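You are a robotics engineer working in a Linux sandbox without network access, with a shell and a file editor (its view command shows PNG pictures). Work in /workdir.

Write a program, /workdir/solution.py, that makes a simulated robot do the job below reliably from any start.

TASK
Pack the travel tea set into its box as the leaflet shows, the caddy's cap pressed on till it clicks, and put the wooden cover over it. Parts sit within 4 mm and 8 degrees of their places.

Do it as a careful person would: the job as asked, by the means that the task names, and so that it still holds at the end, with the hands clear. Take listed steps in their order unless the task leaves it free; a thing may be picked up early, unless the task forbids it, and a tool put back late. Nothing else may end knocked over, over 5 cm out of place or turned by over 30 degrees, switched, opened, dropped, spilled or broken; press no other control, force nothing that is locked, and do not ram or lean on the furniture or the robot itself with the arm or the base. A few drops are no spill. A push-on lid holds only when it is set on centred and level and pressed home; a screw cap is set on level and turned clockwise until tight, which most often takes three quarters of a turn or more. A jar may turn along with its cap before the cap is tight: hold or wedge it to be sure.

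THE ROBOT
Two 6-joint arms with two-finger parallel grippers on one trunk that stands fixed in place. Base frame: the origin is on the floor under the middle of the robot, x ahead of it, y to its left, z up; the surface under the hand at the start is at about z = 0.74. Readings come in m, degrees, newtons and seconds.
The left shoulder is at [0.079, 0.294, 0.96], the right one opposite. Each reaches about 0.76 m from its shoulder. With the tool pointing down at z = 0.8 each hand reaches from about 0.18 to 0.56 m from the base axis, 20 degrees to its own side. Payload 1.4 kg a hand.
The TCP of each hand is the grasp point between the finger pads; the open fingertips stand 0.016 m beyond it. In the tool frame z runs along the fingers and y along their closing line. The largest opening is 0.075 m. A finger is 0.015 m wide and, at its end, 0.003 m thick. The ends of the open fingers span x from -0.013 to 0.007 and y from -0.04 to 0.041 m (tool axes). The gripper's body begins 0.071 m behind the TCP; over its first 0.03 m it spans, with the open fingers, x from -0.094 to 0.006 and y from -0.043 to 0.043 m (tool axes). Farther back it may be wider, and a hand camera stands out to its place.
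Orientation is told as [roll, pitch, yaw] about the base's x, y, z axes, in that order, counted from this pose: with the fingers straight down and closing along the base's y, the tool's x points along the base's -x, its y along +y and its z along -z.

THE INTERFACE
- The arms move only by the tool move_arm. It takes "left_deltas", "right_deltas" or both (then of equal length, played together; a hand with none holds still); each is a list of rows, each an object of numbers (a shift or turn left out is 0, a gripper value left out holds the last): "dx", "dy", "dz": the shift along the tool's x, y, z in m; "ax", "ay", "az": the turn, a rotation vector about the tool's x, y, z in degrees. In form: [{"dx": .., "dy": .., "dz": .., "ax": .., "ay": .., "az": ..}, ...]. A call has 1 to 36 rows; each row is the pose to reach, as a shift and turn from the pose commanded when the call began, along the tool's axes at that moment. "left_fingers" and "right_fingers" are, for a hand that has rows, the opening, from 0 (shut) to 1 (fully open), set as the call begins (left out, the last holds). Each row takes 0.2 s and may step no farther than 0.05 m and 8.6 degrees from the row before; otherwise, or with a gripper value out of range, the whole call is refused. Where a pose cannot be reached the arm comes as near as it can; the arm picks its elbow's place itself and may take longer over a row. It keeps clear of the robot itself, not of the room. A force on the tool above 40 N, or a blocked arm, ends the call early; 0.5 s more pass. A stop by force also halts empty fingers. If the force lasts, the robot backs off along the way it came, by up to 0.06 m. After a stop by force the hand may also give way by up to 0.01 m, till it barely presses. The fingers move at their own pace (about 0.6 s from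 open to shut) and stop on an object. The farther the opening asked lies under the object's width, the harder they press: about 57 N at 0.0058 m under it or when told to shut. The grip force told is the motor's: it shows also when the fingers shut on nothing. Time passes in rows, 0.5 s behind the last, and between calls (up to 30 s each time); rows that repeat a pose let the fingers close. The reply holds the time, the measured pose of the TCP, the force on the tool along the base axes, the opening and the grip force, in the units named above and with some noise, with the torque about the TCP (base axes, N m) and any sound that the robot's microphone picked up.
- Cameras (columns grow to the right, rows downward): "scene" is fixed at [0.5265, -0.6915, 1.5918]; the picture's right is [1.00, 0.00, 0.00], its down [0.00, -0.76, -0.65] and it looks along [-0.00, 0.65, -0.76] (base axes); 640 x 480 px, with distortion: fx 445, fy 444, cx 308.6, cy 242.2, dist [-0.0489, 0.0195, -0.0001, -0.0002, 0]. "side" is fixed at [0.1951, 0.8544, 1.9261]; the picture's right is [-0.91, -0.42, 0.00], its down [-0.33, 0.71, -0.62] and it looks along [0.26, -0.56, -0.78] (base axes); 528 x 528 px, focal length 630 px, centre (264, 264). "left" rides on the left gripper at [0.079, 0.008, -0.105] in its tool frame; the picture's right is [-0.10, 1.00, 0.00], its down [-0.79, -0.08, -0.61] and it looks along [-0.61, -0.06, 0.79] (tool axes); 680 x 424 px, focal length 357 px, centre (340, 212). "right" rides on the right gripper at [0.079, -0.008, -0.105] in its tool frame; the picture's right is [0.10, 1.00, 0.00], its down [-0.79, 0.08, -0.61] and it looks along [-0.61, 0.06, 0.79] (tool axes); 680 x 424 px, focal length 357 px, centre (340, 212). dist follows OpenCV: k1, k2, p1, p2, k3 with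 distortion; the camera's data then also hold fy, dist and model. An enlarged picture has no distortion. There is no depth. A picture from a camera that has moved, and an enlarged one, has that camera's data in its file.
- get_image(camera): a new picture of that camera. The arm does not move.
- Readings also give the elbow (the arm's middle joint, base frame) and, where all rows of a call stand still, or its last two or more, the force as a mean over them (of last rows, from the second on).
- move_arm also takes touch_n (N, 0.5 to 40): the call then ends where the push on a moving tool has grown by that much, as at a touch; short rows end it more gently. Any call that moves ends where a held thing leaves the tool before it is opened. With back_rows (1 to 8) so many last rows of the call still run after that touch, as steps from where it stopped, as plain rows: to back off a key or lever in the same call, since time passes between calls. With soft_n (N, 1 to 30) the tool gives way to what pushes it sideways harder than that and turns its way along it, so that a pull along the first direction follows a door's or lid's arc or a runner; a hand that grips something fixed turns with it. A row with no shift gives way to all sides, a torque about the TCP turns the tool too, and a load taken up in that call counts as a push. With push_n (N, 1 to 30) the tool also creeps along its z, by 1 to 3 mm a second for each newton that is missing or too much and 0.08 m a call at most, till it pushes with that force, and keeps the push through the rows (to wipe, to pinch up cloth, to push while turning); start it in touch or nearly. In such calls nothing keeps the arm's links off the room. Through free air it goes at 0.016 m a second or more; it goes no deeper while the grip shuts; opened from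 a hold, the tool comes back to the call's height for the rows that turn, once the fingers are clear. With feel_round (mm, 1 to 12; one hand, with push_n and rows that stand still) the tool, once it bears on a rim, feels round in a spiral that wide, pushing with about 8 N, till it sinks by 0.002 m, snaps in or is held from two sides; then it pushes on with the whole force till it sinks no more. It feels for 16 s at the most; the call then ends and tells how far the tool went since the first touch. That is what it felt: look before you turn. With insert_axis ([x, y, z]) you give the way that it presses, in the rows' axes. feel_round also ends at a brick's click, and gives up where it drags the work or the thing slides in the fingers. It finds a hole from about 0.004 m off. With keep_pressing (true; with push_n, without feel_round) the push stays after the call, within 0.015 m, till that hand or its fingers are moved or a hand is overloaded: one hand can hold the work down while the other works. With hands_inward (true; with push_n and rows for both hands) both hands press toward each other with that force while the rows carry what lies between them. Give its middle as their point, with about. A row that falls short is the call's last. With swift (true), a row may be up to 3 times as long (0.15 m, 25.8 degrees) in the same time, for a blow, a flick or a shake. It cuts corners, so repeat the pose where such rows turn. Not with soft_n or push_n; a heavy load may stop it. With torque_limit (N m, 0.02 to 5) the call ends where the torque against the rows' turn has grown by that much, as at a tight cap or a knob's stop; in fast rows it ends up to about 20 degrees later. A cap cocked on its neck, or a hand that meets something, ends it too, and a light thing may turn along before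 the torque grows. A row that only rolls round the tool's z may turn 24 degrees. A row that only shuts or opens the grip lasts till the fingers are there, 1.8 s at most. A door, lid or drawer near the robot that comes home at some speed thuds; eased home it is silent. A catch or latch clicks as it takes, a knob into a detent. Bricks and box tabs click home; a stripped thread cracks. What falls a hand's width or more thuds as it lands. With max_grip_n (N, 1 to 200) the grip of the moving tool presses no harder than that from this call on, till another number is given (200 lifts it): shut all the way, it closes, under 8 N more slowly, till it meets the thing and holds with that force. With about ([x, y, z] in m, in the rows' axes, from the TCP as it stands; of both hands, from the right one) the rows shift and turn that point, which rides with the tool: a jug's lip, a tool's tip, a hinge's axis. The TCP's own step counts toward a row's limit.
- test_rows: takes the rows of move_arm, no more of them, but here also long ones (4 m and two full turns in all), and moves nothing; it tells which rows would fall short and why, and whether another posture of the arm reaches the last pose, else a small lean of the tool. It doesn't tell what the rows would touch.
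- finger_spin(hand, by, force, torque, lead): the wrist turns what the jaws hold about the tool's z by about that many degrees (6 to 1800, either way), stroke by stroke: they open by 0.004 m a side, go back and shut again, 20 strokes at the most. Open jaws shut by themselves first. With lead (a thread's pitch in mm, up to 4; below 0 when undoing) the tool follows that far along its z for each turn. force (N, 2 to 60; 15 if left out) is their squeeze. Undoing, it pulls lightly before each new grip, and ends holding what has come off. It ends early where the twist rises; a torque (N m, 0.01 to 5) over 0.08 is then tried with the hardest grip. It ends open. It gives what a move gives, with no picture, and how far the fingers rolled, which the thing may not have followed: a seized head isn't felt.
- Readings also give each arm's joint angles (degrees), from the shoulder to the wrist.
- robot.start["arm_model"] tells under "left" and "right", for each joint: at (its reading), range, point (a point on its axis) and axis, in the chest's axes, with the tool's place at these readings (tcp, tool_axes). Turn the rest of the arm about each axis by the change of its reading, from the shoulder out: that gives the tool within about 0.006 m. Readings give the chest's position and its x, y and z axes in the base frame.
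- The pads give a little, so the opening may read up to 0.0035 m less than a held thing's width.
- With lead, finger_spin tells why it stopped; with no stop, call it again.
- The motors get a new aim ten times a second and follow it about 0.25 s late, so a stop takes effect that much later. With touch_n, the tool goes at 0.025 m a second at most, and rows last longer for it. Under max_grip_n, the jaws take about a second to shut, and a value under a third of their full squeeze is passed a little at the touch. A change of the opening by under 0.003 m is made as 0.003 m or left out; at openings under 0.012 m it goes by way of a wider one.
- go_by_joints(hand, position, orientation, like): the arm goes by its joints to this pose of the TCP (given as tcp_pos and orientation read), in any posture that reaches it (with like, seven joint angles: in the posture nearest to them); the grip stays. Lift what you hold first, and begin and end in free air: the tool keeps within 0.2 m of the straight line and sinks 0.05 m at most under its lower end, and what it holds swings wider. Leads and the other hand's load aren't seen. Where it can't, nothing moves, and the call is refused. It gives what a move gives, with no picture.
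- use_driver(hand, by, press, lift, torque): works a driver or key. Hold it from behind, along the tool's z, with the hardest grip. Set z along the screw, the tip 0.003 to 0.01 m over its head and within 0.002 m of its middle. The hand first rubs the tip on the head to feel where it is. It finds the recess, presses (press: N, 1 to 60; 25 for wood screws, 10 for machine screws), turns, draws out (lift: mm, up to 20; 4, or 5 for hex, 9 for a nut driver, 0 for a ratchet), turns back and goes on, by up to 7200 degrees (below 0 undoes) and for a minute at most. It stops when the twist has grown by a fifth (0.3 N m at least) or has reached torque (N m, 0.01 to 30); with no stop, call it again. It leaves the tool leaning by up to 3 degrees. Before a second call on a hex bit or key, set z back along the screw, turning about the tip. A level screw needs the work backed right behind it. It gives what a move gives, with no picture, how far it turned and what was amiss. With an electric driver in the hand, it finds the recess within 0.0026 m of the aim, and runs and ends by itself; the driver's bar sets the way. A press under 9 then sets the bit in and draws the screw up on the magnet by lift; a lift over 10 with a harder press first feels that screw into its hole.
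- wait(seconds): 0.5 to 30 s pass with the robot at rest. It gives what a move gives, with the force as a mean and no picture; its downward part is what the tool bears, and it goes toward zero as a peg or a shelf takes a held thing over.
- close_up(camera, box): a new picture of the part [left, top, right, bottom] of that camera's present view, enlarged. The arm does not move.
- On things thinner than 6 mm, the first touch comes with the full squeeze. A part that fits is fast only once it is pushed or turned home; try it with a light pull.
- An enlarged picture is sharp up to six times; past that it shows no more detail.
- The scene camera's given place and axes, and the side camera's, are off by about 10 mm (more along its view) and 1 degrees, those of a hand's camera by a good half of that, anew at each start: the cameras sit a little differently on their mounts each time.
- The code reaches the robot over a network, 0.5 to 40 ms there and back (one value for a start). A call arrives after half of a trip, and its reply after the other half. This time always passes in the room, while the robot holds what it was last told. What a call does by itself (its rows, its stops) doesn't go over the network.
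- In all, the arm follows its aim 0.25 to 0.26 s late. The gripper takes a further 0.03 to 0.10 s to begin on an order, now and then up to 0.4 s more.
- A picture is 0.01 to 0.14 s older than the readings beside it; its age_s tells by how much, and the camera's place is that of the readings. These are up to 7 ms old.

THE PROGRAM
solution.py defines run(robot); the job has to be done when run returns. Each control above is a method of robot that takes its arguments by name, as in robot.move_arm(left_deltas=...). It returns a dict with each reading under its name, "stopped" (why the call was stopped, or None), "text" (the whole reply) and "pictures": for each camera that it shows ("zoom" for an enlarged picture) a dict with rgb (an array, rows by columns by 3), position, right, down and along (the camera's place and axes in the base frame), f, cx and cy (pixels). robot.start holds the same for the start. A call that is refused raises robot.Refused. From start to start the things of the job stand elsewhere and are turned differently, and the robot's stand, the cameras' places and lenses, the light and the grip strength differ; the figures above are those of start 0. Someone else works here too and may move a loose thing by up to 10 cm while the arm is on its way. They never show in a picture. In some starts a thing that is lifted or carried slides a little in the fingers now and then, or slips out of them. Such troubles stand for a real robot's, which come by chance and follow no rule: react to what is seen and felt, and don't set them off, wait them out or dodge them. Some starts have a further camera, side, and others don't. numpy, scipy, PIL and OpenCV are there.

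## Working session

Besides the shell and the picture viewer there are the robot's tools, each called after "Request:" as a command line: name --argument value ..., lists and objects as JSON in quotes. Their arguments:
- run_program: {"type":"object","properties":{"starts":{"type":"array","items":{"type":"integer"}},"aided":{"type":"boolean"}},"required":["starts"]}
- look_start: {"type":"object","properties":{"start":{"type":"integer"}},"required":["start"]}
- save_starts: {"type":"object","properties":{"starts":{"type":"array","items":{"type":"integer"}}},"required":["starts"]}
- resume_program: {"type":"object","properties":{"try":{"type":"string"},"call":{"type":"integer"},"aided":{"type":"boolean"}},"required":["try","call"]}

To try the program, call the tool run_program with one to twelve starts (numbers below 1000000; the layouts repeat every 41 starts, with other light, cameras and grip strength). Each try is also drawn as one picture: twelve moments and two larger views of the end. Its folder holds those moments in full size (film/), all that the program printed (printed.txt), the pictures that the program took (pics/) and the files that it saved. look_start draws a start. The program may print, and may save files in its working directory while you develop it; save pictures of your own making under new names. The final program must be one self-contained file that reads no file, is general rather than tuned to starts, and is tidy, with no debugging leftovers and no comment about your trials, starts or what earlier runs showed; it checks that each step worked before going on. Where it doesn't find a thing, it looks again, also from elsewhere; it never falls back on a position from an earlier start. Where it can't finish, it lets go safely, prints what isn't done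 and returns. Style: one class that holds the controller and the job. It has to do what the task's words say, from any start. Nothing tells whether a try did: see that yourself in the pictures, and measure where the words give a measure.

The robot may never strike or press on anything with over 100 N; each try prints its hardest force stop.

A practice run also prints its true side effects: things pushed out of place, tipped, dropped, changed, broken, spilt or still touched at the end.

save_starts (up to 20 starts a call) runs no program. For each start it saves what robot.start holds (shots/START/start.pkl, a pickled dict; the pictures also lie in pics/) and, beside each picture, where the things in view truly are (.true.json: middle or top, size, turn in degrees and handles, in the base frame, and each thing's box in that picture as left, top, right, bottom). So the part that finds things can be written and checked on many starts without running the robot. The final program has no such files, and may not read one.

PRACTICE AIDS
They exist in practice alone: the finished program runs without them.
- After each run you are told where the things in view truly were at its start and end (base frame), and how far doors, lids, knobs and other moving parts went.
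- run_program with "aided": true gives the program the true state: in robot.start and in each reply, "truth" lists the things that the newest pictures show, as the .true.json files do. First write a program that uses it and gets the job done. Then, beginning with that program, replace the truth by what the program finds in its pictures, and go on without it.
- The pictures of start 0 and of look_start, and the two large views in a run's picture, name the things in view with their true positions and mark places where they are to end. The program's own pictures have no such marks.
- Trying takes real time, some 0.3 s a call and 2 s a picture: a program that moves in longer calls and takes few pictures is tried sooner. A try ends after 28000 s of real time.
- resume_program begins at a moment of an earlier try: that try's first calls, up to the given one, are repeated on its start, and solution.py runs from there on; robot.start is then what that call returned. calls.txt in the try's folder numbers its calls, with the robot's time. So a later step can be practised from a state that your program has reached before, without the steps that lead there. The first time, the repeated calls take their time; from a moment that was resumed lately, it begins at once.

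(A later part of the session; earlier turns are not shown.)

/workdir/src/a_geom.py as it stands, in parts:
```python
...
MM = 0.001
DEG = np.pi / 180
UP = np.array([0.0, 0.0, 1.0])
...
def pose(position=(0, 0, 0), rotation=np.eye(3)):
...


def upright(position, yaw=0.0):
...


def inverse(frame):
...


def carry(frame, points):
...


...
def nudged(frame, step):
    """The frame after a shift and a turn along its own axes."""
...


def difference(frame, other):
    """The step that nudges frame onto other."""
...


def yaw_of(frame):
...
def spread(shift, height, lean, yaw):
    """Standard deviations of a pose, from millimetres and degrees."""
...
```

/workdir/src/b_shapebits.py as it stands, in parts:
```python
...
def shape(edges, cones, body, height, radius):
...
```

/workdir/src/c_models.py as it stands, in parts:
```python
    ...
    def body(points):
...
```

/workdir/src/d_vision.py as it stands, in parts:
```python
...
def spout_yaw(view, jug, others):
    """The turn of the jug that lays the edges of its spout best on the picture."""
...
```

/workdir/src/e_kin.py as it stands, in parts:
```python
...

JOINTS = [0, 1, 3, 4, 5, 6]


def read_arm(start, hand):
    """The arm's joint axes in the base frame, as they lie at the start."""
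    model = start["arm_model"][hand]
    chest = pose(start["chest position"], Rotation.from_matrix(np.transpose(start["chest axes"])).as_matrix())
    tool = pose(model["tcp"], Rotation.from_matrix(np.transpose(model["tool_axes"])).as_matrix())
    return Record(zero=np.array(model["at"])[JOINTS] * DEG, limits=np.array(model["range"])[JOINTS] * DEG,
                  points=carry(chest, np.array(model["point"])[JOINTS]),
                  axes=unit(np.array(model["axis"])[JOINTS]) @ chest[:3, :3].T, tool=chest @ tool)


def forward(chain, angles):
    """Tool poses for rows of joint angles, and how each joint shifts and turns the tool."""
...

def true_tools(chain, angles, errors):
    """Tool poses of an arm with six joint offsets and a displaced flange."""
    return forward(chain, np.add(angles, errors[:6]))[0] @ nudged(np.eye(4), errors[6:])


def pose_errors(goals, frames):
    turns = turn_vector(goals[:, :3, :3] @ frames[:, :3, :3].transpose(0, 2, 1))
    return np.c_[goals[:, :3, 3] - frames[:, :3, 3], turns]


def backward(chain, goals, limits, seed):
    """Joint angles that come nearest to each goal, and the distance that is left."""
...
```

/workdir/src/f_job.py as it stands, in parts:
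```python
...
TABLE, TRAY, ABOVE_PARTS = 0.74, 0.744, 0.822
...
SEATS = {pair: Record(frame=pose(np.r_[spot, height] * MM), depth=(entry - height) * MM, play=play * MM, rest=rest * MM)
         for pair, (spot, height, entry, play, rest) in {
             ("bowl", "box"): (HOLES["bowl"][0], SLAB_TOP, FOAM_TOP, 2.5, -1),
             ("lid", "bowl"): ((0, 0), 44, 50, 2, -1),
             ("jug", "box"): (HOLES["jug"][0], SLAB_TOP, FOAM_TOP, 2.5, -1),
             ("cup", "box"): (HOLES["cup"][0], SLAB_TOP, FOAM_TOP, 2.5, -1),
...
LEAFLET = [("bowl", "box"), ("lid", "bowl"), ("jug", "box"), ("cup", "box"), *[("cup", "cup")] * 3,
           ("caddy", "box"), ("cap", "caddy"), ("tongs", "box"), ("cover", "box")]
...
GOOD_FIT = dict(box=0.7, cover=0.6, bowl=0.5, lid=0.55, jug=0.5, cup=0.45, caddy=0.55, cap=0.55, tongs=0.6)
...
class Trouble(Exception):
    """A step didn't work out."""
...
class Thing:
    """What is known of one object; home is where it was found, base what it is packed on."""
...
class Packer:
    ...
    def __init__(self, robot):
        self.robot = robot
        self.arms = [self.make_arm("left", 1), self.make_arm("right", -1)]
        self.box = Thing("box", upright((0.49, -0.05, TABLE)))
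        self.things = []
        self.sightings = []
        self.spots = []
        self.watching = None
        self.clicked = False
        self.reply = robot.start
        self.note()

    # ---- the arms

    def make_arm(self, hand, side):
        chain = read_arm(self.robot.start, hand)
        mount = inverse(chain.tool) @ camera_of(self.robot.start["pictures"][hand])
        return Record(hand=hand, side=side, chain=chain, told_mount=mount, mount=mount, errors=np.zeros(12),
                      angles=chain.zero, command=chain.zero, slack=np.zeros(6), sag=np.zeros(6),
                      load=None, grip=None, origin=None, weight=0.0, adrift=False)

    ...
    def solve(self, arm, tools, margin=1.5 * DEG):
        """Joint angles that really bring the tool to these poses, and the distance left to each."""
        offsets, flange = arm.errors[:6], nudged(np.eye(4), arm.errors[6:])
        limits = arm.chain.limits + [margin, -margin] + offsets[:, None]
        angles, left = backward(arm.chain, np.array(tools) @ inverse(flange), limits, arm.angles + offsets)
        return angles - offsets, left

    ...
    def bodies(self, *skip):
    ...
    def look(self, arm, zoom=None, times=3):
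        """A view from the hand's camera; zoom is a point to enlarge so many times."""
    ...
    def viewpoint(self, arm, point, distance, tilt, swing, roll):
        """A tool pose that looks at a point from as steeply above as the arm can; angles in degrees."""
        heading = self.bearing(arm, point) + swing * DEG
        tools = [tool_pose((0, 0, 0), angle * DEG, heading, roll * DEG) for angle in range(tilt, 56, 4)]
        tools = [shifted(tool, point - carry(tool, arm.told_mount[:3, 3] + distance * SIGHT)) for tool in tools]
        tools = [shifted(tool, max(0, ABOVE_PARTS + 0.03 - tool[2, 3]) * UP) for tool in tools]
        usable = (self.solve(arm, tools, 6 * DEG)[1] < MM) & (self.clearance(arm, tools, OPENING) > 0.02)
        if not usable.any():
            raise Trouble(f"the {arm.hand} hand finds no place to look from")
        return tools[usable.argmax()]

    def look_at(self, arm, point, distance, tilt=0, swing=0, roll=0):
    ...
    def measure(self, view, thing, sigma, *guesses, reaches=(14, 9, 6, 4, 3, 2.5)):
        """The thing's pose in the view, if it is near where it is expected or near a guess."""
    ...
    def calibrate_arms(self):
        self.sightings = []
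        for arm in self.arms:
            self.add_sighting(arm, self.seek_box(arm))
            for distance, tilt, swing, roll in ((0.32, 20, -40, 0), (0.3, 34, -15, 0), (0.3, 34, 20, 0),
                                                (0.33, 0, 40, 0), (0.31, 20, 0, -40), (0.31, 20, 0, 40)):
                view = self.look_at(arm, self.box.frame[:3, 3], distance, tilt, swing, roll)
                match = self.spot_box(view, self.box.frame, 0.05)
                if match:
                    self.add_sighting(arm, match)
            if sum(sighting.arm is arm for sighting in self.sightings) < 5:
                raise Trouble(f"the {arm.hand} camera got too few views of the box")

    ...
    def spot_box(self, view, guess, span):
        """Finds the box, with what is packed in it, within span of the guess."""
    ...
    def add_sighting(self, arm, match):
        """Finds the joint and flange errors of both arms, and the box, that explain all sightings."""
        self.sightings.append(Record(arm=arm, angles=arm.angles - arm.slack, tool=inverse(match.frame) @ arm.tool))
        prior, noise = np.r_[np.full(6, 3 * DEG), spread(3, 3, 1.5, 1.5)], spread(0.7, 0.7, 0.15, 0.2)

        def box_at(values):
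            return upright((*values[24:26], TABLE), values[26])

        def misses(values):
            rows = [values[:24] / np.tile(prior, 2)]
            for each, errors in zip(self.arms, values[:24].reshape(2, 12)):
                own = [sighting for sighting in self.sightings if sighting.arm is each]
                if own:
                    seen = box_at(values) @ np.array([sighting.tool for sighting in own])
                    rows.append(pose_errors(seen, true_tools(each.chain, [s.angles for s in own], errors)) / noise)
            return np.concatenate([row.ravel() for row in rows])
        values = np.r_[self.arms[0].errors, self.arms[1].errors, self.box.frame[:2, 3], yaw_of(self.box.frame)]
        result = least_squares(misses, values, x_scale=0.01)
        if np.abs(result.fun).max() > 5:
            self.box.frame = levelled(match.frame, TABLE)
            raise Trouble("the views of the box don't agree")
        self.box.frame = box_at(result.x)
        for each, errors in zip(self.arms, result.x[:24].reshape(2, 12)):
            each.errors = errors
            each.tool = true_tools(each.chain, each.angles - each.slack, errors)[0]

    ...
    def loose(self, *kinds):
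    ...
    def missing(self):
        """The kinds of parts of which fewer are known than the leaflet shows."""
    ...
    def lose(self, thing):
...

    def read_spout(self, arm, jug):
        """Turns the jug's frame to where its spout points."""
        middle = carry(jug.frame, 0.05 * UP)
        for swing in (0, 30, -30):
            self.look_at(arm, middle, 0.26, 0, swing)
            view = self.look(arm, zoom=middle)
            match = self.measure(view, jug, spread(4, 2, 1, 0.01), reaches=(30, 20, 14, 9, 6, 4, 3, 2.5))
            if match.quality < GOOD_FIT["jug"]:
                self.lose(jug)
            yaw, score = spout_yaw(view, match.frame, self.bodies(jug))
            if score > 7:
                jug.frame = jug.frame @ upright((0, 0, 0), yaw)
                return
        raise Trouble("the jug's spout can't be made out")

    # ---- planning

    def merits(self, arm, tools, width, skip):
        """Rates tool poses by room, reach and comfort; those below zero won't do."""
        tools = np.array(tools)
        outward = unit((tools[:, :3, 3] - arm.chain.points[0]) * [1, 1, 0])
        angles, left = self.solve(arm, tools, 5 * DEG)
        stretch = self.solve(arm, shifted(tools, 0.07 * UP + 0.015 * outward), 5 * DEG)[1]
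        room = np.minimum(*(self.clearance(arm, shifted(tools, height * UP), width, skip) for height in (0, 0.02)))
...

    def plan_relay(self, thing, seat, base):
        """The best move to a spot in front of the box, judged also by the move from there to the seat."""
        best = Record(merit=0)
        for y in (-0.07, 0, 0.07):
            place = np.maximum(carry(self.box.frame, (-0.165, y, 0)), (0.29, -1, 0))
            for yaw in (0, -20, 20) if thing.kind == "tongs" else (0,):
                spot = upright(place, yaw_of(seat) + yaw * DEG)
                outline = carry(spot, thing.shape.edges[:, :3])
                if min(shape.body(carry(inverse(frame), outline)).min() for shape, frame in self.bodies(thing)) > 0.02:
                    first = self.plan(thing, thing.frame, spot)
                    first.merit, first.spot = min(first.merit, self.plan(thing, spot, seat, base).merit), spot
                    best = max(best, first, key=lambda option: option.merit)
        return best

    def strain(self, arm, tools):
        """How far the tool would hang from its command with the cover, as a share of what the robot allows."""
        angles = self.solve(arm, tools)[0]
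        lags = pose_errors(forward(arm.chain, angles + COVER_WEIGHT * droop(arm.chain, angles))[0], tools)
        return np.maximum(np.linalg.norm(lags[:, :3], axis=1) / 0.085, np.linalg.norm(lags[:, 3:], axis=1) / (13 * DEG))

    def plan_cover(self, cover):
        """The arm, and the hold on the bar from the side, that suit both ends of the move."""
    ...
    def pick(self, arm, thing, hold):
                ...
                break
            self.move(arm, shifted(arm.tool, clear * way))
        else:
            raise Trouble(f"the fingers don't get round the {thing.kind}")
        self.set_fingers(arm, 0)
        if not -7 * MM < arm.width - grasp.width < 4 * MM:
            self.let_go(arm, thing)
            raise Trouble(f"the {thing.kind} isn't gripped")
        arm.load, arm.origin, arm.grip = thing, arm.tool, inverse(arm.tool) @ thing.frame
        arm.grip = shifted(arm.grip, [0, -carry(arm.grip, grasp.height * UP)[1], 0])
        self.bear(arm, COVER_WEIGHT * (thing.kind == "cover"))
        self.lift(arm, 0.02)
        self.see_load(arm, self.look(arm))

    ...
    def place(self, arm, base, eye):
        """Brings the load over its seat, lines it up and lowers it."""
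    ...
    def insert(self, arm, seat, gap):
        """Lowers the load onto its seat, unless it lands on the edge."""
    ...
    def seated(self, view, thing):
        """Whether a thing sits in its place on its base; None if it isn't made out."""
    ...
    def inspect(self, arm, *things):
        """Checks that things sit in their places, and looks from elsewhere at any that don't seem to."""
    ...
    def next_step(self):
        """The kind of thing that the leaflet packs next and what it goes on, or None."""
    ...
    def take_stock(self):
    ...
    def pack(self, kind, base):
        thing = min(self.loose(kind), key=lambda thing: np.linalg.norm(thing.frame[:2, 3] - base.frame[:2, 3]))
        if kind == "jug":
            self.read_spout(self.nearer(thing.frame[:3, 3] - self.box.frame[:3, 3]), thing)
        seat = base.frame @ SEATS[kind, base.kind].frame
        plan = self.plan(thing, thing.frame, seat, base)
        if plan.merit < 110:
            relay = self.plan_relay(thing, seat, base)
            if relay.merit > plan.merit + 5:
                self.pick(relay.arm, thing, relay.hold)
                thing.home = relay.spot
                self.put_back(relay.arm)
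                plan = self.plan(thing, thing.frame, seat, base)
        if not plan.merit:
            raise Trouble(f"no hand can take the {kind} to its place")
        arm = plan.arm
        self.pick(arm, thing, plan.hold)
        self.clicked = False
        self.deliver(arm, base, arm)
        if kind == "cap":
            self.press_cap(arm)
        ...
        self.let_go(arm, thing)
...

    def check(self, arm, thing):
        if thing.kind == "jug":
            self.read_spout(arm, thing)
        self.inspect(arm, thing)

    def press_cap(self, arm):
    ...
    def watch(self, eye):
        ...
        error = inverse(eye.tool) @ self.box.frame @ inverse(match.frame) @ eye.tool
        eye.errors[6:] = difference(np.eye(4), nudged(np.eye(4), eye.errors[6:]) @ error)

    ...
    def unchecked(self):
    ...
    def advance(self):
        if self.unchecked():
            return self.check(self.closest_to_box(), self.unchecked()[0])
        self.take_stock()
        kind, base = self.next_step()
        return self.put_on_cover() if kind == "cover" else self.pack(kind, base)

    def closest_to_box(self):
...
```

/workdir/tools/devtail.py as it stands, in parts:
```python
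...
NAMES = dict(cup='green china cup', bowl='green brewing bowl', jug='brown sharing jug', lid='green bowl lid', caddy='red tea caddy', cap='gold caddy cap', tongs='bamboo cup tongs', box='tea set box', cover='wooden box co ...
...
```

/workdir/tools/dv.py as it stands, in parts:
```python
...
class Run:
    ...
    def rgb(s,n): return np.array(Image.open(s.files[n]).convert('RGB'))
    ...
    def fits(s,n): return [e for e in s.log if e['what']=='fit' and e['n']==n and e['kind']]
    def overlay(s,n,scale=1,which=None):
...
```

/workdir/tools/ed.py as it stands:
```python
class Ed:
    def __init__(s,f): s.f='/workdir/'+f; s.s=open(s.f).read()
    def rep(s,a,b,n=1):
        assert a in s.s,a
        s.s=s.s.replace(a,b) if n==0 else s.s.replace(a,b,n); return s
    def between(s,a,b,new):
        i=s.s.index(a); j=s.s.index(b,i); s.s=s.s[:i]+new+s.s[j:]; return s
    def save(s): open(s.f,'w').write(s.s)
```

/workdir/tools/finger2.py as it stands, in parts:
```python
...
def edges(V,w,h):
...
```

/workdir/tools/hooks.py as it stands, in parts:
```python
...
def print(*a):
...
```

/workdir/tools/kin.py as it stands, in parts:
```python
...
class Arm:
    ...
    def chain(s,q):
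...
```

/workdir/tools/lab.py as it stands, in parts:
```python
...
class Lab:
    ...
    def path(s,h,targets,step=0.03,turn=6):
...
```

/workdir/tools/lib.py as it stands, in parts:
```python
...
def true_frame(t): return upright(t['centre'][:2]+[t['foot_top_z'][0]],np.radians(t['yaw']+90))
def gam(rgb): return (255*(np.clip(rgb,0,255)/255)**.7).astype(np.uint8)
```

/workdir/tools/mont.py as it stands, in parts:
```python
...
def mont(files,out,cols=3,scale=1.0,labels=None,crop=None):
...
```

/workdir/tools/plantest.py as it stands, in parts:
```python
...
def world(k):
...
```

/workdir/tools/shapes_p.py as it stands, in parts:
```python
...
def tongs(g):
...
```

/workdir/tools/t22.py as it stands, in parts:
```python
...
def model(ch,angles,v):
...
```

View /workdir/view/m.png

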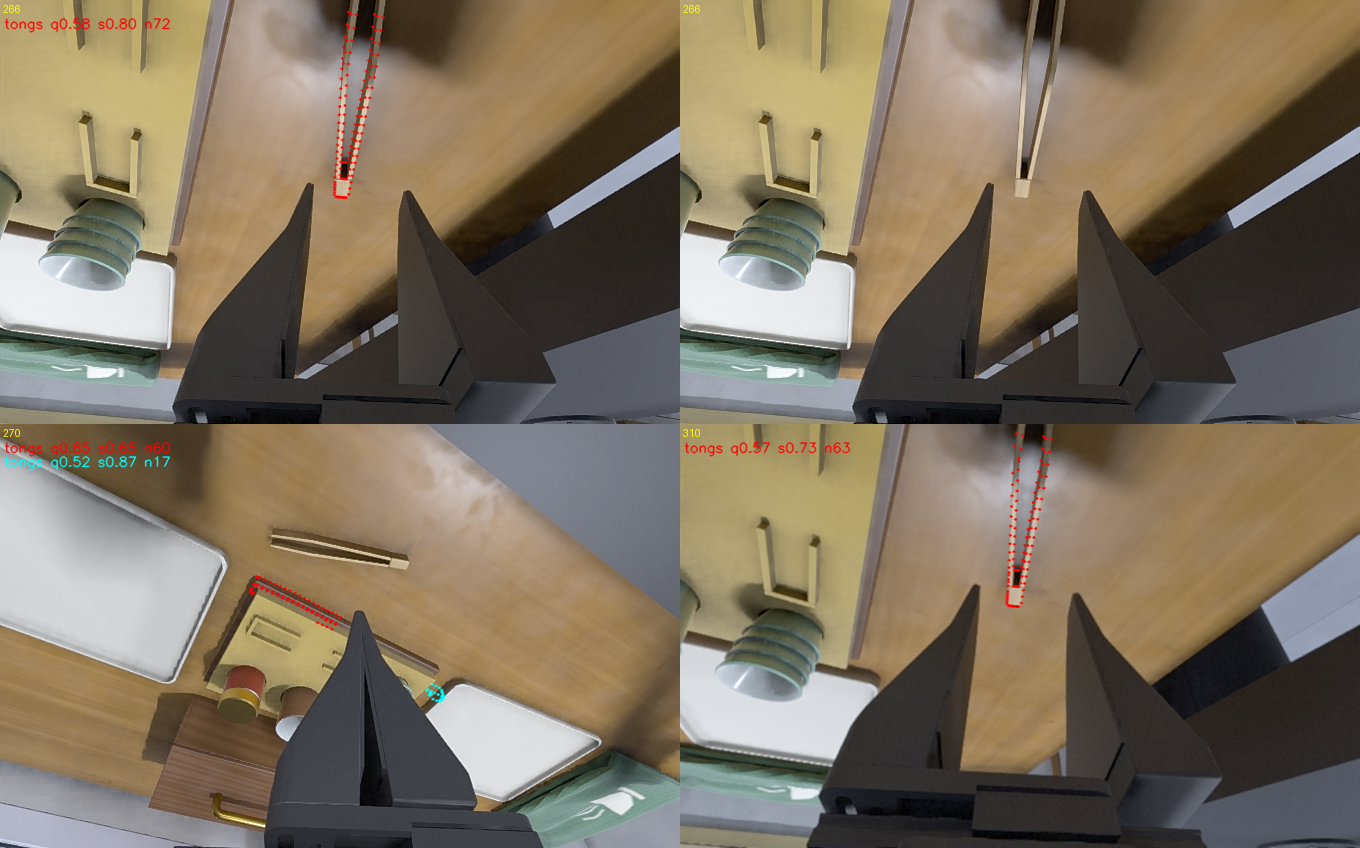

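```bash
cd /workdir; cp -r src src_029; python - <<'E'
import sys; sys.path.insert(0,'tools')
from ed import Ed
k=Ed('src/e_kin.py')
k.rep('''JOINTS = [0, 1, 3, 4, 5, 6]
''','''JOINTS = [0, 1, 3, 4, 5, 6]
LEAST_ELBOW = 25 * DEG
''')
k.rep('''    return Record(zero=np.array(model["at"])[JOINTS] * DEG, limits=np.array(model["range"])[JOINTS] * DEG,
                  points=''','''    limits = np.array(model["range"])[JOINTS] * DEG
    limits[2, 0] = LEAST_ELBOW
    return Record(zero=np.array(model["at"])[JOINTS] * DEG, limits=limits,
                  points=''')
k.between('def true_tools','def pose_errors','''def mountings(chain, errors):
    """How the arm is displaced at the shoulder, and the tool at the flange."""
    shoulder = pose(chain.points[0])
    return nudged(shoulder, errors[12:]) @ inverse(shoulder), nudged(np.eye(4), errors[6:12])


def true_tools(chain, angles, errors):
    """Tool poses of an arm with six joint offsets, a displaced flange and a displaced shoulder."""
    shoulder, flange = mountings(chain, errors)
    return shoulder @ forward(chain, np.add(angles, errors[:6]))[0] @ flange


''')
k.save()
e=Ed('src/f_job.py')
e.rep('errors=np.zeros(12)','errors=np.zeros(18)')
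e.rep('''        offsets, flange = arm.errors[:6], nudged(np.eye(4), arm.errors[6:])
        limits = arm.chain.limits + [margin, -margin] + offsets[:, None]
        angles, left = backward(arm.chain, np.array(tools) @ inverse(flange), limits, arm.angles + offsets)
''','''        offsets, (shoulder, flange) = arm.errors[:6], mountings(arm.chain, arm.errors)
        limits = arm.chain.limits + [margin, -margin] + offsets[:, None]
        goals = inverse(shoulder) @ np.array(tools) @ inverse(flange)
        angles, left = backward(arm.chain, goals, limits, arm.angles + offsets)
''')
e.rep('self.solve(arm, tools, 6 * DEG)[1] < MM','self.solve(arm, tools, 17 * DEG)[1] < MM')
e.rep('''                view = self.look_at(arm, self.box.frame[:3, 3], distance, tilt, swing, roll)
                match = self.spot_box(view, self.box.frame, 0.05)
                if match:
''','''                match = None
                with suppress(Trouble):
                    view = self.look_at(arm, self.box.frame[:3, 3], distance, tilt, swing, roll)
                    match = self.spot_box(view, self.box.frame, 0.05)
                if match:
''')
e.rep('''        """Finds the joint and flange errors of both arms, and the box, that explain all sightings."""''','''        """Finds the errors of both arms, and the place of the box, that explain all sightings."""''')
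e.rep('''        prior, noise = np.r_[np.full(6, 3 * DEG), spread(3, 3, 1.5, 1.5)], spread(0.7, 0.7, 0.15, 0.2)
''','''        prior = np.r_[np.full(6, 2.5 * DEG), spread(3, 3, 1.5, 1.5), spread(8, 6, 1.5, 1.5)]
        noise = spread(0.7, 0.7, 0.15, 0.2)
''')
e.rep('upright((*values[24:26], TABLE), values[26])','upright((*values[36:38], TABLE), values[38])')
e.rep('values[:24] / np.tile(prior, 2)','values[:36] / np.tile(prior, 2)')
e.rep('values[:24].reshape(2, 12)','values[:36].reshape(2, 18)')
e.rep('result.x[:24].reshape(2, 12)','result.x[:36].reshape(2, 18)')
e.rep('eye.errors[6:] = difference(np.eye(4), nudged(np.eye(4), eye.errors[6:]) @ error)','eye.errors[6:12] = difference(np.eye(4), mountings(eye.chain, eye.errors)[1] @ error)')
e.between('    def read_spout','    # ---- planning','''    def read_spout(self, arm, jug):
        """Turns the jug's frame to where its spout points."""
        middle, seen = carry(jug.frame, 0.05 * UP), False
        for swing in (0, 30, -30):
            self.look_at(arm, middle, 0.26, 0, swing)
            view = self.look(arm, zoom=middle)
            match = self.measure(view, jug, spread(4, 2, 1, 0.01), reaches=(30, 20, 14, 9, 6, 4, 3, 2.5))
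            if match.quality > GOOD_FIT["jug"]:
                seen, (yaw, score) = True, spout_yaw(view, match.frame, self.bodies(jug))
                if score > 7:
                    jug.frame = jug.frame @ upright((0, 0, 0), yaw)
                    return
        if not seen and not jug.base:
            self.lose(jug)
        raise Trouble("the jug's spout can't be made out")

''')
e.between('    def plan_relay','    def strain','''    def plan_askew(self, tongs, seat):
        """The best move of the tongs, which may be taken a little askew, as the shutting fingers line them up."""
        best = Record(merit=0)
        for skew in (0, -7, 7, -14, 14):
            twist = upright((0, 0, 0), skew * DEG)
            plan = self.plan(tongs, tongs.frame @ twist, seat, self.box)
            if plan.merit * (1 - abs(skew) / 200) > best.merit:
                best = Record(merit=plan.merit * (1 - abs(skew) / 200), arm=plan.arm, hold=twist @ plan.hold)
        return best

    def plan_relay(self, thing, seat, base):
        """The best move to a spot in front of the box, judged also by the move from there to the seat."""
        best = Record(merit=0)
        for y in (-0.07, 0, 0.07):
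            spot = upright(np.maximum(carry(self.box.frame, (-0.165, y, 0)), (0.29, -1, 0)), yaw_of(seat))
            outline = carry(spot, thing.shape.edges[:, :3])
            if min(shape.body(carry(inverse(frame), outline)).min() for shape, frame in self.bodies(thing)) > 0.02:
                first = self.plan(thing, thing.frame, spot)
                first.merit, first.spot = min(first.merit, self.plan(thing, spot, seat, base).merit), spot
                best = max(best, first, key=lambda option: option.merit)
        return best

''')
e.rep('''        arm.load, arm.origin, arm.grip = thing, arm.tool, inverse(arm.tool) @ thing.frame
''','''        if thing.kind == "tongs":
            closing = arm.tool[:3, 1] @ thing.frame[:3, :3]
            thing.frame = thing.frame @ upright((0, 0, 0), np.arctan(closing[1] / closing[0]))
        arm.load, arm.origin, arm.grip = thing, arm.tool, inverse(arm.tool) @ thing.frame
''')
e.rep('''        plan = self.plan(thing, thing.frame, seat, base)
        if plan.merit < 110:
''','''        plan = self.plan_askew(thing, seat) if kind == "tongs" else self.plan(thing, thing.frame, seat, base)
        if plan.merit < 110 and kind != "tongs":
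''')
e.rep('''        if thing.kind == "jug":
            self.read_spout(arm, thing)
        self.inspect(arm, thing)
''','''        if thing.kind == "jug":
            self.read_spout(arm, thing)
        self.inspect(arm, thing)
''')
e.rep('''        self.spots = []
        if self.missing():
            raise Trouble(f"no {self.missing()[0]} is to be seen")
''','''        self.spots = []
        if self.next_step()[0] in self.missing():
            self.find_in_seat(*self.next_step())
        if self.missing():
            raise Trouble(f"no {self.missing()[0]} is to be seen")

    def find_in_seat(self, kind, base):
        """Looks whether a thing that has been lost is already in its place."""
        thing = Thing(kind, base.frame @ SEATS[kind, base.kind].frame)
        thing.base = base
        view = self.look_at(self.closest_to_box(), thing.frame[:3, 3], 0.28, 10)
        if self.seated(view, thing):
            self.things.append(thing)
''')
e.rep('''        if self.unchecked():
            return self.check(self.closest_to_box(), self.unchecked()[0])
        self.take_stock()
        kind, base''','''        if not self.unchecked():
            self.take_stock()
        if self.unchecked():
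            return self.check(self.closest_to_box(), self.unchecked()[0])
        kind, base''')
e.save()
E
cd tools; cat > plantest2.py <<'E'
from plantest import *
for k in map(int,sys.argv[1:]):
    p=world(k); packed=dict(box=p.box); out=[]; t0=time.time()
    for kind,b in LEAFLET[:-1]:
        base=packed[b]; th=min([t for t in p.things if t.kind==kind and not t.base],key=lambda t:np.linalg.norm(t.frame[:2,3]-base.frame[:2,3]))
        seat=base.frame@SEATS[kind,b].frame
        pl=p.plan_askew(th,seat) if kind=='tongs' else p.plan(th,th.frame,seat,base); desc=lambda pl,f:f"{pl.arm.hand[0]}{np.degrees(np.arccos(-(f@pl.hold)[2,2])):.0f}/{pl.merit:.0f}" if pl.merit else 'none'
        if kind=='tongs' and pl.merit: out.append(f"[skew {np.degrees(np.arctan(pl.hold[1,1]/pl.hold[0,1])):.0f}]")
        if pl.merit<112: out.append(f"{kind}:{desc(pl,th.frame)}")
        if pl.merit<110 and kind!='tongs':
            t0=time.time(); r=p.plan_relay(th,seat,base)
            if r.merit>pl.merit+5: out.append(f"RELAY {desc(r,th.frame)}")
        th.frame=seat; th.base=base; packed[kind]=th
    try:
        cv=p.loose('cover')[0]; arm,hold=p.plan_cover(cv); a=p.solve(arm,[cv.frame@hold])[0][0]/DEG; out.append(f'cover {arm.hand[0]} {a[2]:.0f}/{a[3]:.0f}')
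    except Trouble: out.append('cover NONE')
    print(k,' '.join(out),flush=True)
E
(python plantest2.py $(seq 0 19) > /tmp/p1.txt &  python plantest2.py $(seq 20 39) > /tmp/p2.txt; wait); cat /tmp/p1.txt /tmp/p2.txt
```

```text
0 [skew -0] cover r 45/-7
1 [skew -7] cover r 62/-3
2 [skew -0] cover r 57/-20
3 [skew -0] cover l 65/7
4 [skew -0] cover r 62/1
5 [skew -0] cover r 62/-4
6 [skew -0] cover r 64/-1
7 jug:l46/111 [skew -0] cover r 61/-8
8 [skew -0] cover r 65/2
9 [skew -0] cover l 65/2
10 [skew 0] cover r 61/3
11 jug:l54/72 RELAY l14/124 [skew 0] cover r 65/2
12 [skew -0] cover r 62/-19
13 [skew -0] cover r 61/3
14 [skew -0] cover r 63/-8
15 jug:l50/95 RELAY l14/124 [skew 0] cover r 64/9
16 [skew -0] cover r 61/-3
17 [skew -7] cover r 66/2
18 jug:l50/94 RELAY l14/125 [skew -0] cover r 64/-20
19 [skew -0] cover r 66/15
20 [skew -0] cover r 40/-9
21 [skew -0] cover r 63/1
22 [skew -0] cover r 66/4
23 [skew -0] cover r 41/-9
24 [skew -7] cover r 66/9
25 [skew -0] cover r 65/3
26 [skew -0] cover l 67/3
27 [skew -0] cover l 39/-10
28 [skew -0] cover r 64/4
29 [skew -0] cover r 63/1
30 [skew -0] cover r 65/7
31 [skew -0] cover l 63/4
32 [skew -0] cover l 59/-17
33 [skew -0] cover r 43/-9
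34 [skew -0] cover r 63/5
35 [skew -0] cover r 56/-19
36 [skew -0] cover l 66/-1
37 jug:l50/95 RELAY l14/125 [skew 0] cover r 64/8
38 [skew -0] cover r 63/-6
39 [skew -0] cover l 66/3
```

```bash
cd /workdir/tools; cat > t25.py <<'E'
from dv import *
np.set_printoptions(precision=1,suppress=True,linewidth=220)
R=Run(sys.argv[1]); a,b=map(int,sys.argv[2:4])
for e in R.log:
    if a<=e['n']<=b:
        if e['what']=='drive': print(e['n'],'drive',e['hand'][0],len(e['path']),e['path'][-1]/DEG,'err',(e['after']-e['path'][-1])/DEG,'sag',e['sag']/DEG,'miss',e['miss']/MM)
        if e['what']=='view':
            best={}
            for f in R.fits(e['n']):
                if f['match']['quality']*f['match']['count']>=best.get(f['kind'],(0,0))[0]*best.get(f['kind'],(0,0))[1]: best[f['kind']]=(f['match']['quality'],f['match']['count'],f['match']['frame'][:3,3]/MM)
            print(e['n'],'view',e['hand'][0],' '.join(f'{k} q{v[0]:.2f} n{v[1]} {v[2]}' for k,v in best.items()))
E
python t25.py 029_start18 250 264; echo; python t25.py 029_start37 135 149
```

```text
250 drive r 7 [11.7 51.2 65.7 48.  91.1  0.5] err [ 0.  -0.2  0.6 -0.6  0.   0. ] sag [-0.  -0.2 -0.1 -0.2  0.1 -0. ] miss [-0.2 -0.  -0.8]
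251 view r box q0.92 n84 [ 511.1 -122.6  740.9] caddy q0.94 n116 [ 544.8 -208.4  752.8]
252 drive r 15 [-12.4  53.   58.2  53.7  91.6   1. ] err [-0.1 -0.3 -0.  -0.2  0.2  0.1] sag [-0.  -0.2 -0.4  0.1  0.1 -0. ] miss [ 1.2 -2.1  2.4]
253 view r tongs q0.00 n0 [ 459.1 -420.7  744. ] cap q0.88 n123 [ 547.7 -417.4  742.7]
254 drive r 9 [-12.4  56.9  64.6  43.6  91.6   1. ] err [ 0.   0.1  0.   0.2 -0.1  0.1] sag [ 0.  -0.1 -0.4  0.1  0.  -0. ] miss [-1.5  0.8 -1.4]
255 view r cap q0.91 n114 [ 547.2 -416.3  743.3]
256 drive r 8 [-12.3  58.6  66.2  40.2  91.7   1.1] err [ 0.2 -0.3 -0.2 -0.  -0.1 -0.1] sag [ 0.  -0.1 -0.4  0.1  0.1 -0. ] miss [2.6 1.1 3.3]
257 drive r 6 [-12.1  56.4  64.6  43.5  91.6   1.1] err [ 0.   0.2 -0.2  0.3  0.1  0. ] sag [-0.  -0.1 -0.4  0.1  0.1 -0. ] miss [-0.9  0.  -1. ]
258 view r cap q0.89 n111 [ 547.7 -417.   744.2]
259 drive r 10 [-12.5  58.5  66.7  39.8  91.6   0.9] err [-0.  -0.1  0.1  0.2  0.   0.2] sag [-0.  -0.1 -0.3  0.   0.1 -0. ] miss [-0.9  0.   0.4]
260 drive r 6 [-12.5  56.4  65.5  43.2  91.6   1.1] err [ 0.  -0.   0.4 -0.4  0.   0. ] sag [-0.  -0.1 -0.3 -0.   0.1 -0. ] miss [-0.2  0.  -1.3]
261 view r cap q0.88 n109 [ 547.5 -416.9  744.2]
262 drive r 10 [-12.2  58.9  64.9  41.1  91.7   1.2] err [ 0.  -0.  -0.4  0.2 -0.  -0.1] sag [-0.  -0.1 -0.4  0.1  0.1 -0. ] miss [ 1.6 -0.   1.8]
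263 drive r 6 [-12.2  57.1  63.1  44.6  91.7   1.1] err [ 0.  0. -0. -0.  0.  0.] sag [-0.  -0.1 -0.3  0.   0.1 -0. ] miss [ 0.1 -0.1  0. ]
264 drive r 18 [23.9 14.6 93.7 58.6 91.  -1.5] err [ 0.1 -0.2 -0.1  0.   0.4  0.4] sag [-0.  -0.1 -0.3  0.1  0.1 -0. ] miss [ 0.3 -0.2  1.3]

135 view r box q0.93 n223 [ 469.9 -172.1  740.1] jug q0.60 n80 [ 511.  -175.7  749.8]
136 drive r 17 [-31.9   1.2 106.5  61.7  90.1  -6.2] err [-0.  -0.1  0.1  0.   0.  -0.4] sag [-0.   0.1 -0.1 -0.1 -0.  -0. ] miss [-0.8 -0.1  0. ]
137 drive l 22 [29.6 48.6 66.1 46.6 90.4  5.2] err [-0.1 -0.1 -0.2  0.  -0.1  0. ] sag [-0.  -0.2 -0.3  0.  -0.  -0. ] miss [ 1.3 -0.4  1.9]
138 view l cup q0.76 n107 [498.5  45.6 741.2]
139 drive l 8 [29.9 52.5 69.2 39.6 90.5  5.4] err [ 0.1  0.3 -0.1  0.   0.1  0. ] sag [ 0.  -0.2 -0.2  0.  -0.  -0.1] miss [-0.6 -0.4 -2. ]
140 view l cup q0.83 n110 [498.   45.7 741.7]
141 drive l 8 [29.9 54.5 70.9 35.9 90.5  5.5] err [ 0.  -0.4 -0.   0.   0.1  0. ] sag [-0.  -0.3 -0.2  0.  -0.  -0.1] miss [ 0.9 -0.6  3.1]
142 drive l 6 [30.  52.  69.3 39.6 90.6  5.5] err [-0.   0.1 -0.3  0.1  0.   0. ] sag [-0.  -0.2 -0.2  0.  -0.  -0.1] miss [ 0.9 -0.5  0.8]
143 view l cup q0.85 n112 [498.2  45.4 742.2]
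144 drive l 10 [29.9 54.5 71.2 35.5 90.5  5.5] err [-0.  -0.2  0.7 -0.5  0.1  0. ] sag [-0.  -0.2 -0.1 -0.  -0.  -0.1] miss [-0.9  0.8 -1. ]
145 drive l 6 [29.9 52.1 70.5 38.6 90.6  5.5] err [ 0.   0.  -0.3  0.4  0.   0. ] sag [-0.  -0.1 -0.5  0.2 -0.  -0.1] miss [ 0.1 -0.   1.1]
146 view l cup q0.86 n114 [498.2  45.2 742.3]
147 drive l 10 [30.  54.6 69.9 36.7 90.5  5.5] err [ 0.  -0.3 -0.1 -0.1  0.1 -0. ] sag [-0.  -0.1 -0.5  0.1 -0.  -0.1] miss [ 1.6 -0.9  3.1]
148 drive l 6 [30.  52.3 68.2 40.3 90.6  5.5] err [0.  0.  0.1 0.  0.  0. ] sag [-0.  -0.  -0.4  0.2 -0.  -0.1] miss [-0.5  0.3 -0.4]
149 drive l 14 [49.5 40.7 57.3 65.2 89.2  1.5] err [-0.   0.2 -0.1  0.2 -0.1 -0.1] sag [-0.  -0.  -0.5  0.2 -0.  -0.1] miss [-0.3  0.3 -0.7]
```

```bash
cd /workdir/tools; sed -n '/\[19[0-9]\] step caddy/,/step cap/p' ../runs/029_start27/notes.txt | cut -c1-170; python t25.py 029_start27 194 203; echo;  awk -F'[][]' '$2>=178 && $2<=232 || /Trying/' ../runs/029_start37/notes.txt | cut -c1-150
```

```text
[193] step caddy
[202] picked caddy right tilt 21 w 44.1 calls 9 [ 1.8 -0.  -9.5 -0.  -8.8  0. ]
[202] placed calls 0
Trying again, as the caddy can't be set down as it is held.
[207] step caddy
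[215] picked caddy right tilt 21 w 44.1 calls 8 [-0.   0.1  1.5 -0.1 -0.4 -0. ]
[217]   miss [-1.7 -0.5 35.1  0.3 -0.1  0. ] grip [-0.8  0.1  0.7  0.2 -0.1  0. ] sag [ 0.  -0.1 -0.6  0.1  0.  -0. ]
[219]   miss [ 0.5  0.1 16.9  0.2  0.4  0.2] grip [ 0.3 -0.3 -0.6 -0.1  0.5  0. ] sag [ 0.  -0.1 -0.5 -0.   0.  -0. ]
[222]   miss [ 1.6 -0.4 -0.2 -0.2 -0.3  0.2] grip [ 1.3 -0.4 -0.4 -0.3 -0.5  0. ] sag [ 0.  -0.1 -0.5 -0.   0.  -0. ]
[222] placed calls 7
[225] seated caddy True [ 0.6  0.1  0.  -0.1 -0.7 24.2]
[225] step cap
194 drive l 20 [-32.9   0.7 106.9  60.7  87.1  -7.6] err [-0.1 -0.   0.1 -0.1 -0.2 -0.1] sag [-0.1 -0.2 -0.2 -0.   0.  -0. ] miss [-0.  -0.2 -0.4]
195 drive r 18 [ 8.6 42.7 76.3 38.9 90.   3.3] err [ 0.  -0.1 -0.3  0.1 -0.1 -0.3] sag [-0.  -0.1 -0.4 -0.1  0.  -0. ] miss [0.9 0.6 1.9]
196 view r tongs q0.00 n0 [ 462.4 -313.7  744. ] caddy q0.92 n125 [ 549.3 -219.8  741.6] cap q0.90 n55 [ 550.7 -307.1  743.2]
197 drive r 6 [ 8.7 44.5 78.4 34.9 90.   3.3] err [ 0.  -0.3  0.2 -0.4  0.1 -0.1] sag [-0.  -0.1 -0.3 -0.1  0.  -0. ] miss [1.4 0.2 2.1]
198 view r caddy q0.85 n129 [ 549.  -220.2  742.3]
199 drive r 11 [ 8.6 48.5 81.9 27.5 90.   3.3] err [-0.  -0.3  0.3 -0.5  0.1 -0. ] sag [-0.   0.  -0.4  0.   0.   0. ] miss [ 1.4 -0.4  1.4]
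201 drive r 6 [ 8.6 46.6 80.6 30.7 90.1  3.2] err [ 0.   0.2 -0.4  0.7  0.2  0. ] sag [-0.   0.1 -0.5  0.3  0.   0. ] miss [-0.9 -0.7 -0.2]
202 view r caddy q0.71 n76 [ 549.2 -221.8  751.4]
203 drive r 12 [ 8.5 57.1 61.8 47.7 89.6  3.3] err [-0.1 -0.7 -0.6  0.5  0.1 -0. ] sag [-0.   0.  -0.3 -0.1  0.   0. ] miss [ 3.3 -0.4  8.5]

Trying again, as the fingers don't get round the cup.
[179] picked cup right tilt 14 w 48.3 calls 9 [1.5 1.8 3.3 1.4 0.6 0. ]
[181]   miss [-2.9 -1.  42.7 -3.   2.8  0.2] grip [-1.9 -1.6  0.5 -2.5  2.8 -0. ] sag [-0.  -0.  -0.4  0.2 -0.   0.1]
[183]   miss [ 0.6  0.6 26.7  0.3  0.3 -0.2] grip [-0.1 -0.1  0.  -0.   0.1 -0. ] sag [-0.  -0.  -0.2  0.1  0.   0.1]
[186]   miss [-2.   0.8  8.1  3.   0.6  0. ] grip [-0.3 -0.2  0.3 -0.   0.1 -0. ] sag [-0.  -0.  -0.2  0.1  0.   0.1]
[188]   miss [-0.6 -0.1 24.3 -1.9  0.2 -0.4] grip [ 0.4  0.3 -0.3  0.1  0.  -0. ] sag [-0.  -0.  -0.2  0.1  0.   0. ]
[191]   miss [-3.9 -1.4  8.7 -0.9  1.1 -0.3] grip [-0.6 -0.3  0.5 -0.   0.2 -0. ] sag [-0.  -0.  -0.2  0.1  0.   0. ]
[193]   miss [ 0.2  0.5 25.3 -2.   0.5 -0.5] grip [ 0.5  0.3 -0.4 -0.  -0.2 -0. ] sag [ 0.   0.  -0.3  0.1  0.   0. ]
[195]   miss [-1.3  0.1 24.2  0.2  0.1 -0. ] grip [ 0.  0. -0.  0.  0.  0.] sag [ 0.   0.1 -0.3  0.1  0.1 -0. ]
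[198]   miss [-1.4 -0.1  9.3 -0.2  0.5 -0. ] grip [-0.4 -0.3  0.4 -0.2 -0.  -0. ] sag [ 0.   0.1 -0.3  0.1  0.1 -0. ]
[200]   miss [-0.5  0.6 24.   0.   0.4 -0.2] grip [ 0.4  0.3 -0.4  0.2  0.   0. ] sag [ 0.   0.1 -0.3  0.1  0.1 -0. ]
[203]   miss [-1.3 -0.1  9.4 -0.2  0.5 -0.2] grip [-0.5 -0.4  0.5 -0.3 -0.  -0. ] sag [ 0.   0.1 -0.3  0.1  0.1 -0. ]
[205]   miss [ 0.5  0.6 24.7  0.1  0.7 -0.3] grip [ 0.5  0.4 -0.4  0.2 -0.   0. ] sag [ 0.   0.  -0.2 -0.1  0.1 -0. ]
[208]   miss [-1.5 -0.3  9.1 -0.   0.8 -0.3] grip [-0.5 -0.3  0.5 -0.1  0.1 -0. ] sag [ 0.   0.  -0.2 -0.1  0.1 -0. ]
[210]   miss [-0.7 -0.7 23.7 -0.   0.7 -0.4] grip [ 0.5  0.3 -0.4  0.1 -0.   0. ] sag [ 0.   0.  -0.2 -0.   0.1 -0. ]
[213]   miss [-1.5 -0.6  9.3  1.5  1.9 -0.3] grip [-0.5 -0.3  0.4 -0.1 -0.  -0. ] sag [ 0.   0.  -0.2 -0.   0.1 -0. ]
[215]   miss [-0.1  0.4 22.9 -1.2 -0.9  0. ] grip [ 0.4  0.3 -0.4  0.2  0.   0. ] sag [ 0.  -0.  -0.3  0.   0.  -0. ]
[218]   miss [ 0.6  1.1  8.3 -1.9 -1.9 -0.1] grip [-0.4 -0.2  0.3 -0.   0.1  0. ] sag [ 0.  -0.  -0.3  0.   0.  -0. ]
[219] placed calls 40
Trying again, as the cup doesn't go into its place.
[226] step cup
Trying again, as the tongs doesn't go into its place.
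```

```bash
cd /workdir/tools; awk -F'[][]' '$2>=325 && $2<=410' ../runs/029_start37/notes.txt | cut -c1-110; python t25.py 029_start24 31 56 | cut -c1-200 | tail -12
```

```text
[326]   miss [ 0.6  0.4 14.3 -0.3 -1.5  0.1] grip [ 0. -0. -0.  0. -0.  0.] sag [ 0.1  0.1 -0.4  0.2 -0.   0. 
[329]   miss [ 0.9  0.1  2.2 -0.2 -1.7  0.1] grip [ 0.2 -0.  -0.2  0.  -0.1  0. ] sag [ 0.1  0.1 -0.4  0.2 -0.
[329] placed calls 9
[335] seated cap True [ 0.8  0.3  1.3  0.4  1.1 12.1]
[335] step tongs
[343] picked tongs right tilt 14 w 13.3 calls 8 [-0.1  0.8  1.2 -1.   0.9  0.3]
[345]   miss [ 2.2 -1.4 29.5  1.  -0.4 -0.6] grip [-0.1  0.4  0.4  0.4 -0.1 -0.2] sag [ 0.1 -0.1 -0.3  0.1 -0.
[347]   miss [ 1.5 -0.7 10.6  0.5 -0.4 -0.8] grip [ 0.1  0.7 -0.  -0.4 -0.1 -0.1] sag [ 0.2 -0.1 -0.2  0.1 -0.
[349]   miss [-0.7 -1.  11.8 -3.  -1.  -0.2] grip [-0.2 -1.6  1.4 -3.  -0.5 -0.6] sag [ 0.2 -0.1 -0.3  0.1 -0.
[351]   miss [-0.2  1.6 10.9  0.2 -0.   0.4] grip [-0.   0.1  0.2 -0.  -0.1 -0. ] sag [ 0.1 -0.  -0.2  0.1  0.
[353]   miss [ 0.3 -0.7 10.3  0.1  0.1  0.4] grip [-0.  -0.1  0.  -0.1  0.1 -0. ] sag [ 0.1 -0.  -0.2  0.1  0.
[355]   miss [ 0.6 -0.7  5.7  0.  -0.2  0.4] grip [-0.   0.   0.3 -0.1  0.  -0. ] sag [ 0.1 -0.  -0.2  0.1  0.
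[357]   miss [ 0.  -1.1  9.3 -0.  -0.   0.6] grip [-0.  -0.  -0.2  0.   0.1  0. ] sag [ 0.1  0.  -0.3  0.1  0.
[359]   miss [ 0.5 -1.   5.6 -0.1 -0.2  0.6] grip [-0.   0.   0.1 -0.1  0.  -0. ] sag [ 0.1  0.  -0.3  0.1  0.
[361]   miss [ 0.7 -0.5  9.3 -0.2 -0.2  0.6] grip [-0.  0.  0. -0. -0. -0.] sag [ 0.1  0.  -0.3  0.2  0.   0.2
[363]   miss [ 0.9 -0.2  5.6 -0.2 -0.3  0.6] grip [-0.   0.   0.1 -0.   0.1  0. ] sag [ 0.1  0.  -0.3  0.2  0.
[365]   miss [ 0.4 -0.6  9.6 -0.2 -0.1  0.7] grip [ 0.  -0.  -0.2  0.   0.  -0. ] sag [ 0.1  0.  -0.2  0.2  0.
[367]   miss [ 0.7 -0.5  5.4 -0.3 -0.3  0.7] grip [-0.   0.   0.2 -0.  -0.1 -0. ] sag [ 0.1  0.  -0.2  0.2  0.
[369]   miss [-0.4 -0.5  9.3 -0.4 -0.   0.7] grip [ 0.  -0.  -0.2  0.   0.   0. ] sag [ 0.1  0.  -0.2  0.1  0.
[371]   miss [-0.6  1.1  6.5  2.2 -0.1  1. ] grip [-0.2  1.6  1.6  2.6  0.1  0.3] sag [ 0.1  0.  -0.2  0.1  0.
[373]   miss [-0.  -1.7  8.8 -2.4 -0.1 -0.6] grip [ 0.1 -1.5 -1.5 -2.5 -0.1 -0.3] sag [ 0.1  0.  -0.2  0.   0.
[375]   miss [-0.7 -0.1  9.3 -0.2  0.2  0.4] grip [ 0.  -0.2 -0.1 -0.2  0.  -0. ] sag [ 0.1  0.  -0.2  0.1  0.
[377] placed calls 34
[384] step tongs
[392] picked tongs right tilt 14 w 13.7 calls 8 [-0.3  1.4  0.3 -0.7  1.1  0.1]
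[394]   miss [ 0.8 -1.7 28.2  0.7 -0.1 -0. ] grip [-0.1  0.2  0.2  0.1  0.1 -0.1] sag [ 0.1 -0.1 -0.5  0.2  0.
[396]   miss [ 3.  -0.  11.8  0.8 -0.7 -0.1] grip [ 0.  -0.2 -0.2 -0.1 -0.1 -0. ] sag [ 0.1  0.  -0.5  0.2  0.
[398]   miss [ 0.6  1.7 14.5  2.6 -1.4  0.2] grip [-0.2  1.9  2.9  1.8 -0.4  0.1] sag [ 0.1  0.1 -0.5  0.2  0.
[400]   miss [ 1.6 -1.6  7.5 -1.6  0.4 -0.5] grip [ 0.2 -1.7 -2.4 -1.6  0.3 -0.2] sag [ 0.2  0.1 -0.4  0.2  0.
[402]   miss [ 0.1 -0.3 10.8 -0.1 -0.1  0.5] grip [ 0.1 -0.3 -0.4 -0.2 -0.   0. ] sag [ 0.2  0.1 -0.4  0.1  0.
[405]   miss [ 0.6  1.3  1.2  0.  -0.   0.6] grip [-0.1  1.5  0.9  0.2  0.1  0.1] sag [ 0.2  0.1 -0.4  0.1  0.
[405] placed calls 13
[408] seated tongs None [-2.1  1.6  0.7 -0.4  0.4  0.5]
[410] seated tongs True [ 0.7  0.7 -0.  -0.2 -0.8  0.6]
[410] step cover
45 view l cup q0.70 n100 [415.8 108.9 742.6]
46 view l cup q0.62 n48 [506.2 110.9 740.6]
47 view l cup q1.00 n112 [409.7 198.3 741.9]
48 view l cup q1.00 n82 [407.3 288.3 743.3]
49 drive l 15 [-34.1   0.6 107.5  62.   86.6  -7.5] err [ 0.1  0.1 -0.1  0.   0.1 -0.1] sag [-0.  -0.1 -0.  -0.1  0.1  0. ] miss [ 0.2 -0.2 -0.3]
50 drive r 14 [-25.9  48.8  65.8  50.3  88.3  -1.3] err [-0.2  0.1 -0.3  0.4 -0.   0.1] sag [-0.2 -0.  -0.1 -0.1 -0.1 -0. ] miss [-0.8 -1.   0.5]
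51 view r tongs q0.00 n0 [ 406.1 -421.4  744. ] caddy q0.00 n0 [ 493.6 -330.5  744. ] cap q0.97 n92 [ 494.8 -416.8  743.2] bowl q0.16 n22 [ 499.1 -510.9  745.7]
52 drive r 20 [ 26.5   4.9 104.8  57.2  89.1   2. ] err [-0.1 -0.3  0.1 -0.1 -0.1  0.1] sag [-0.1 -0.   0.  -0.2 -0.1 -0.1] miss [ 0.4 -0.3  0.9]
53 view r box q0.96 n398 [ 456.3 -114.7  739.6]
54 drive r 16 [-24.1  28.8  70.   72.   88.9   1.7] err [-0.1  0.1  0.3 -0.2  0.1  0. ] sag [-0.1  0.   0.  -0.1 -0.1 -0.1] miss [-0.8 -0.9 -1.9]
55 view r bowl q0.72 n91 [ 524.7 -503.4  744.6]
56 view r bowl q0.85 n111 [ 525.5 -503.9  743.6]
```

```bash
cd /workdir/tools; python - <<'E'
from dv import *
R=Run('029_start37')
mont([R.overlay(359,2),cv2.resize(gam(R.rgb(359)),None,fx=2,fy=2,interpolation=cv2.INTER_CUBIC),cv2.resize(gam(R.rgb(405)),None,fx=2,fy=2,interpolation=cv2.INTER_CUBIC)],'/workdir/view/m.png',3,1,['359','359','405'],(400,0,900,848))
for n in (357,359,363,367,405):
    e=R.views[n]; T={t['name']:t for t in e['truth']}; b=T[NAMES['box']]; t=T[NAMES['tongs']]
    print(n,carry(inverse(true_frame(b)),t['centre'])/MM,t['tilt'],t['yaw'],b['yaw'],b['centre'],t['foot_top_z'])
E
```

```text
357 [-45.3822 -35.7975  42.    ] 3 -90.0 -91.0 [0.472, -0.168, 0.756] [0.77, 0.794]
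359 [-45.3822 -35.7975  38.    ] 3 -90.0 -91.0 [0.472, -0.168, 0.756] [0.766, 0.79]
363 [-44.3823 -35.78    38.    ] 3 -90.0 -91.0 [0.472, -0.168, 0.756] [0.766, 0.789]
367 [-45.3822 -35.7975  38.    ] 3 -90.0 -91.0 [0.472, -0.168, 0.756] [0.766, 0.789]
405 [-45.3822 -35.7975  34.    ] 1 -90.0 -91.0 [0.472, -0.168, 0.756] [0.766, 0.783]
```

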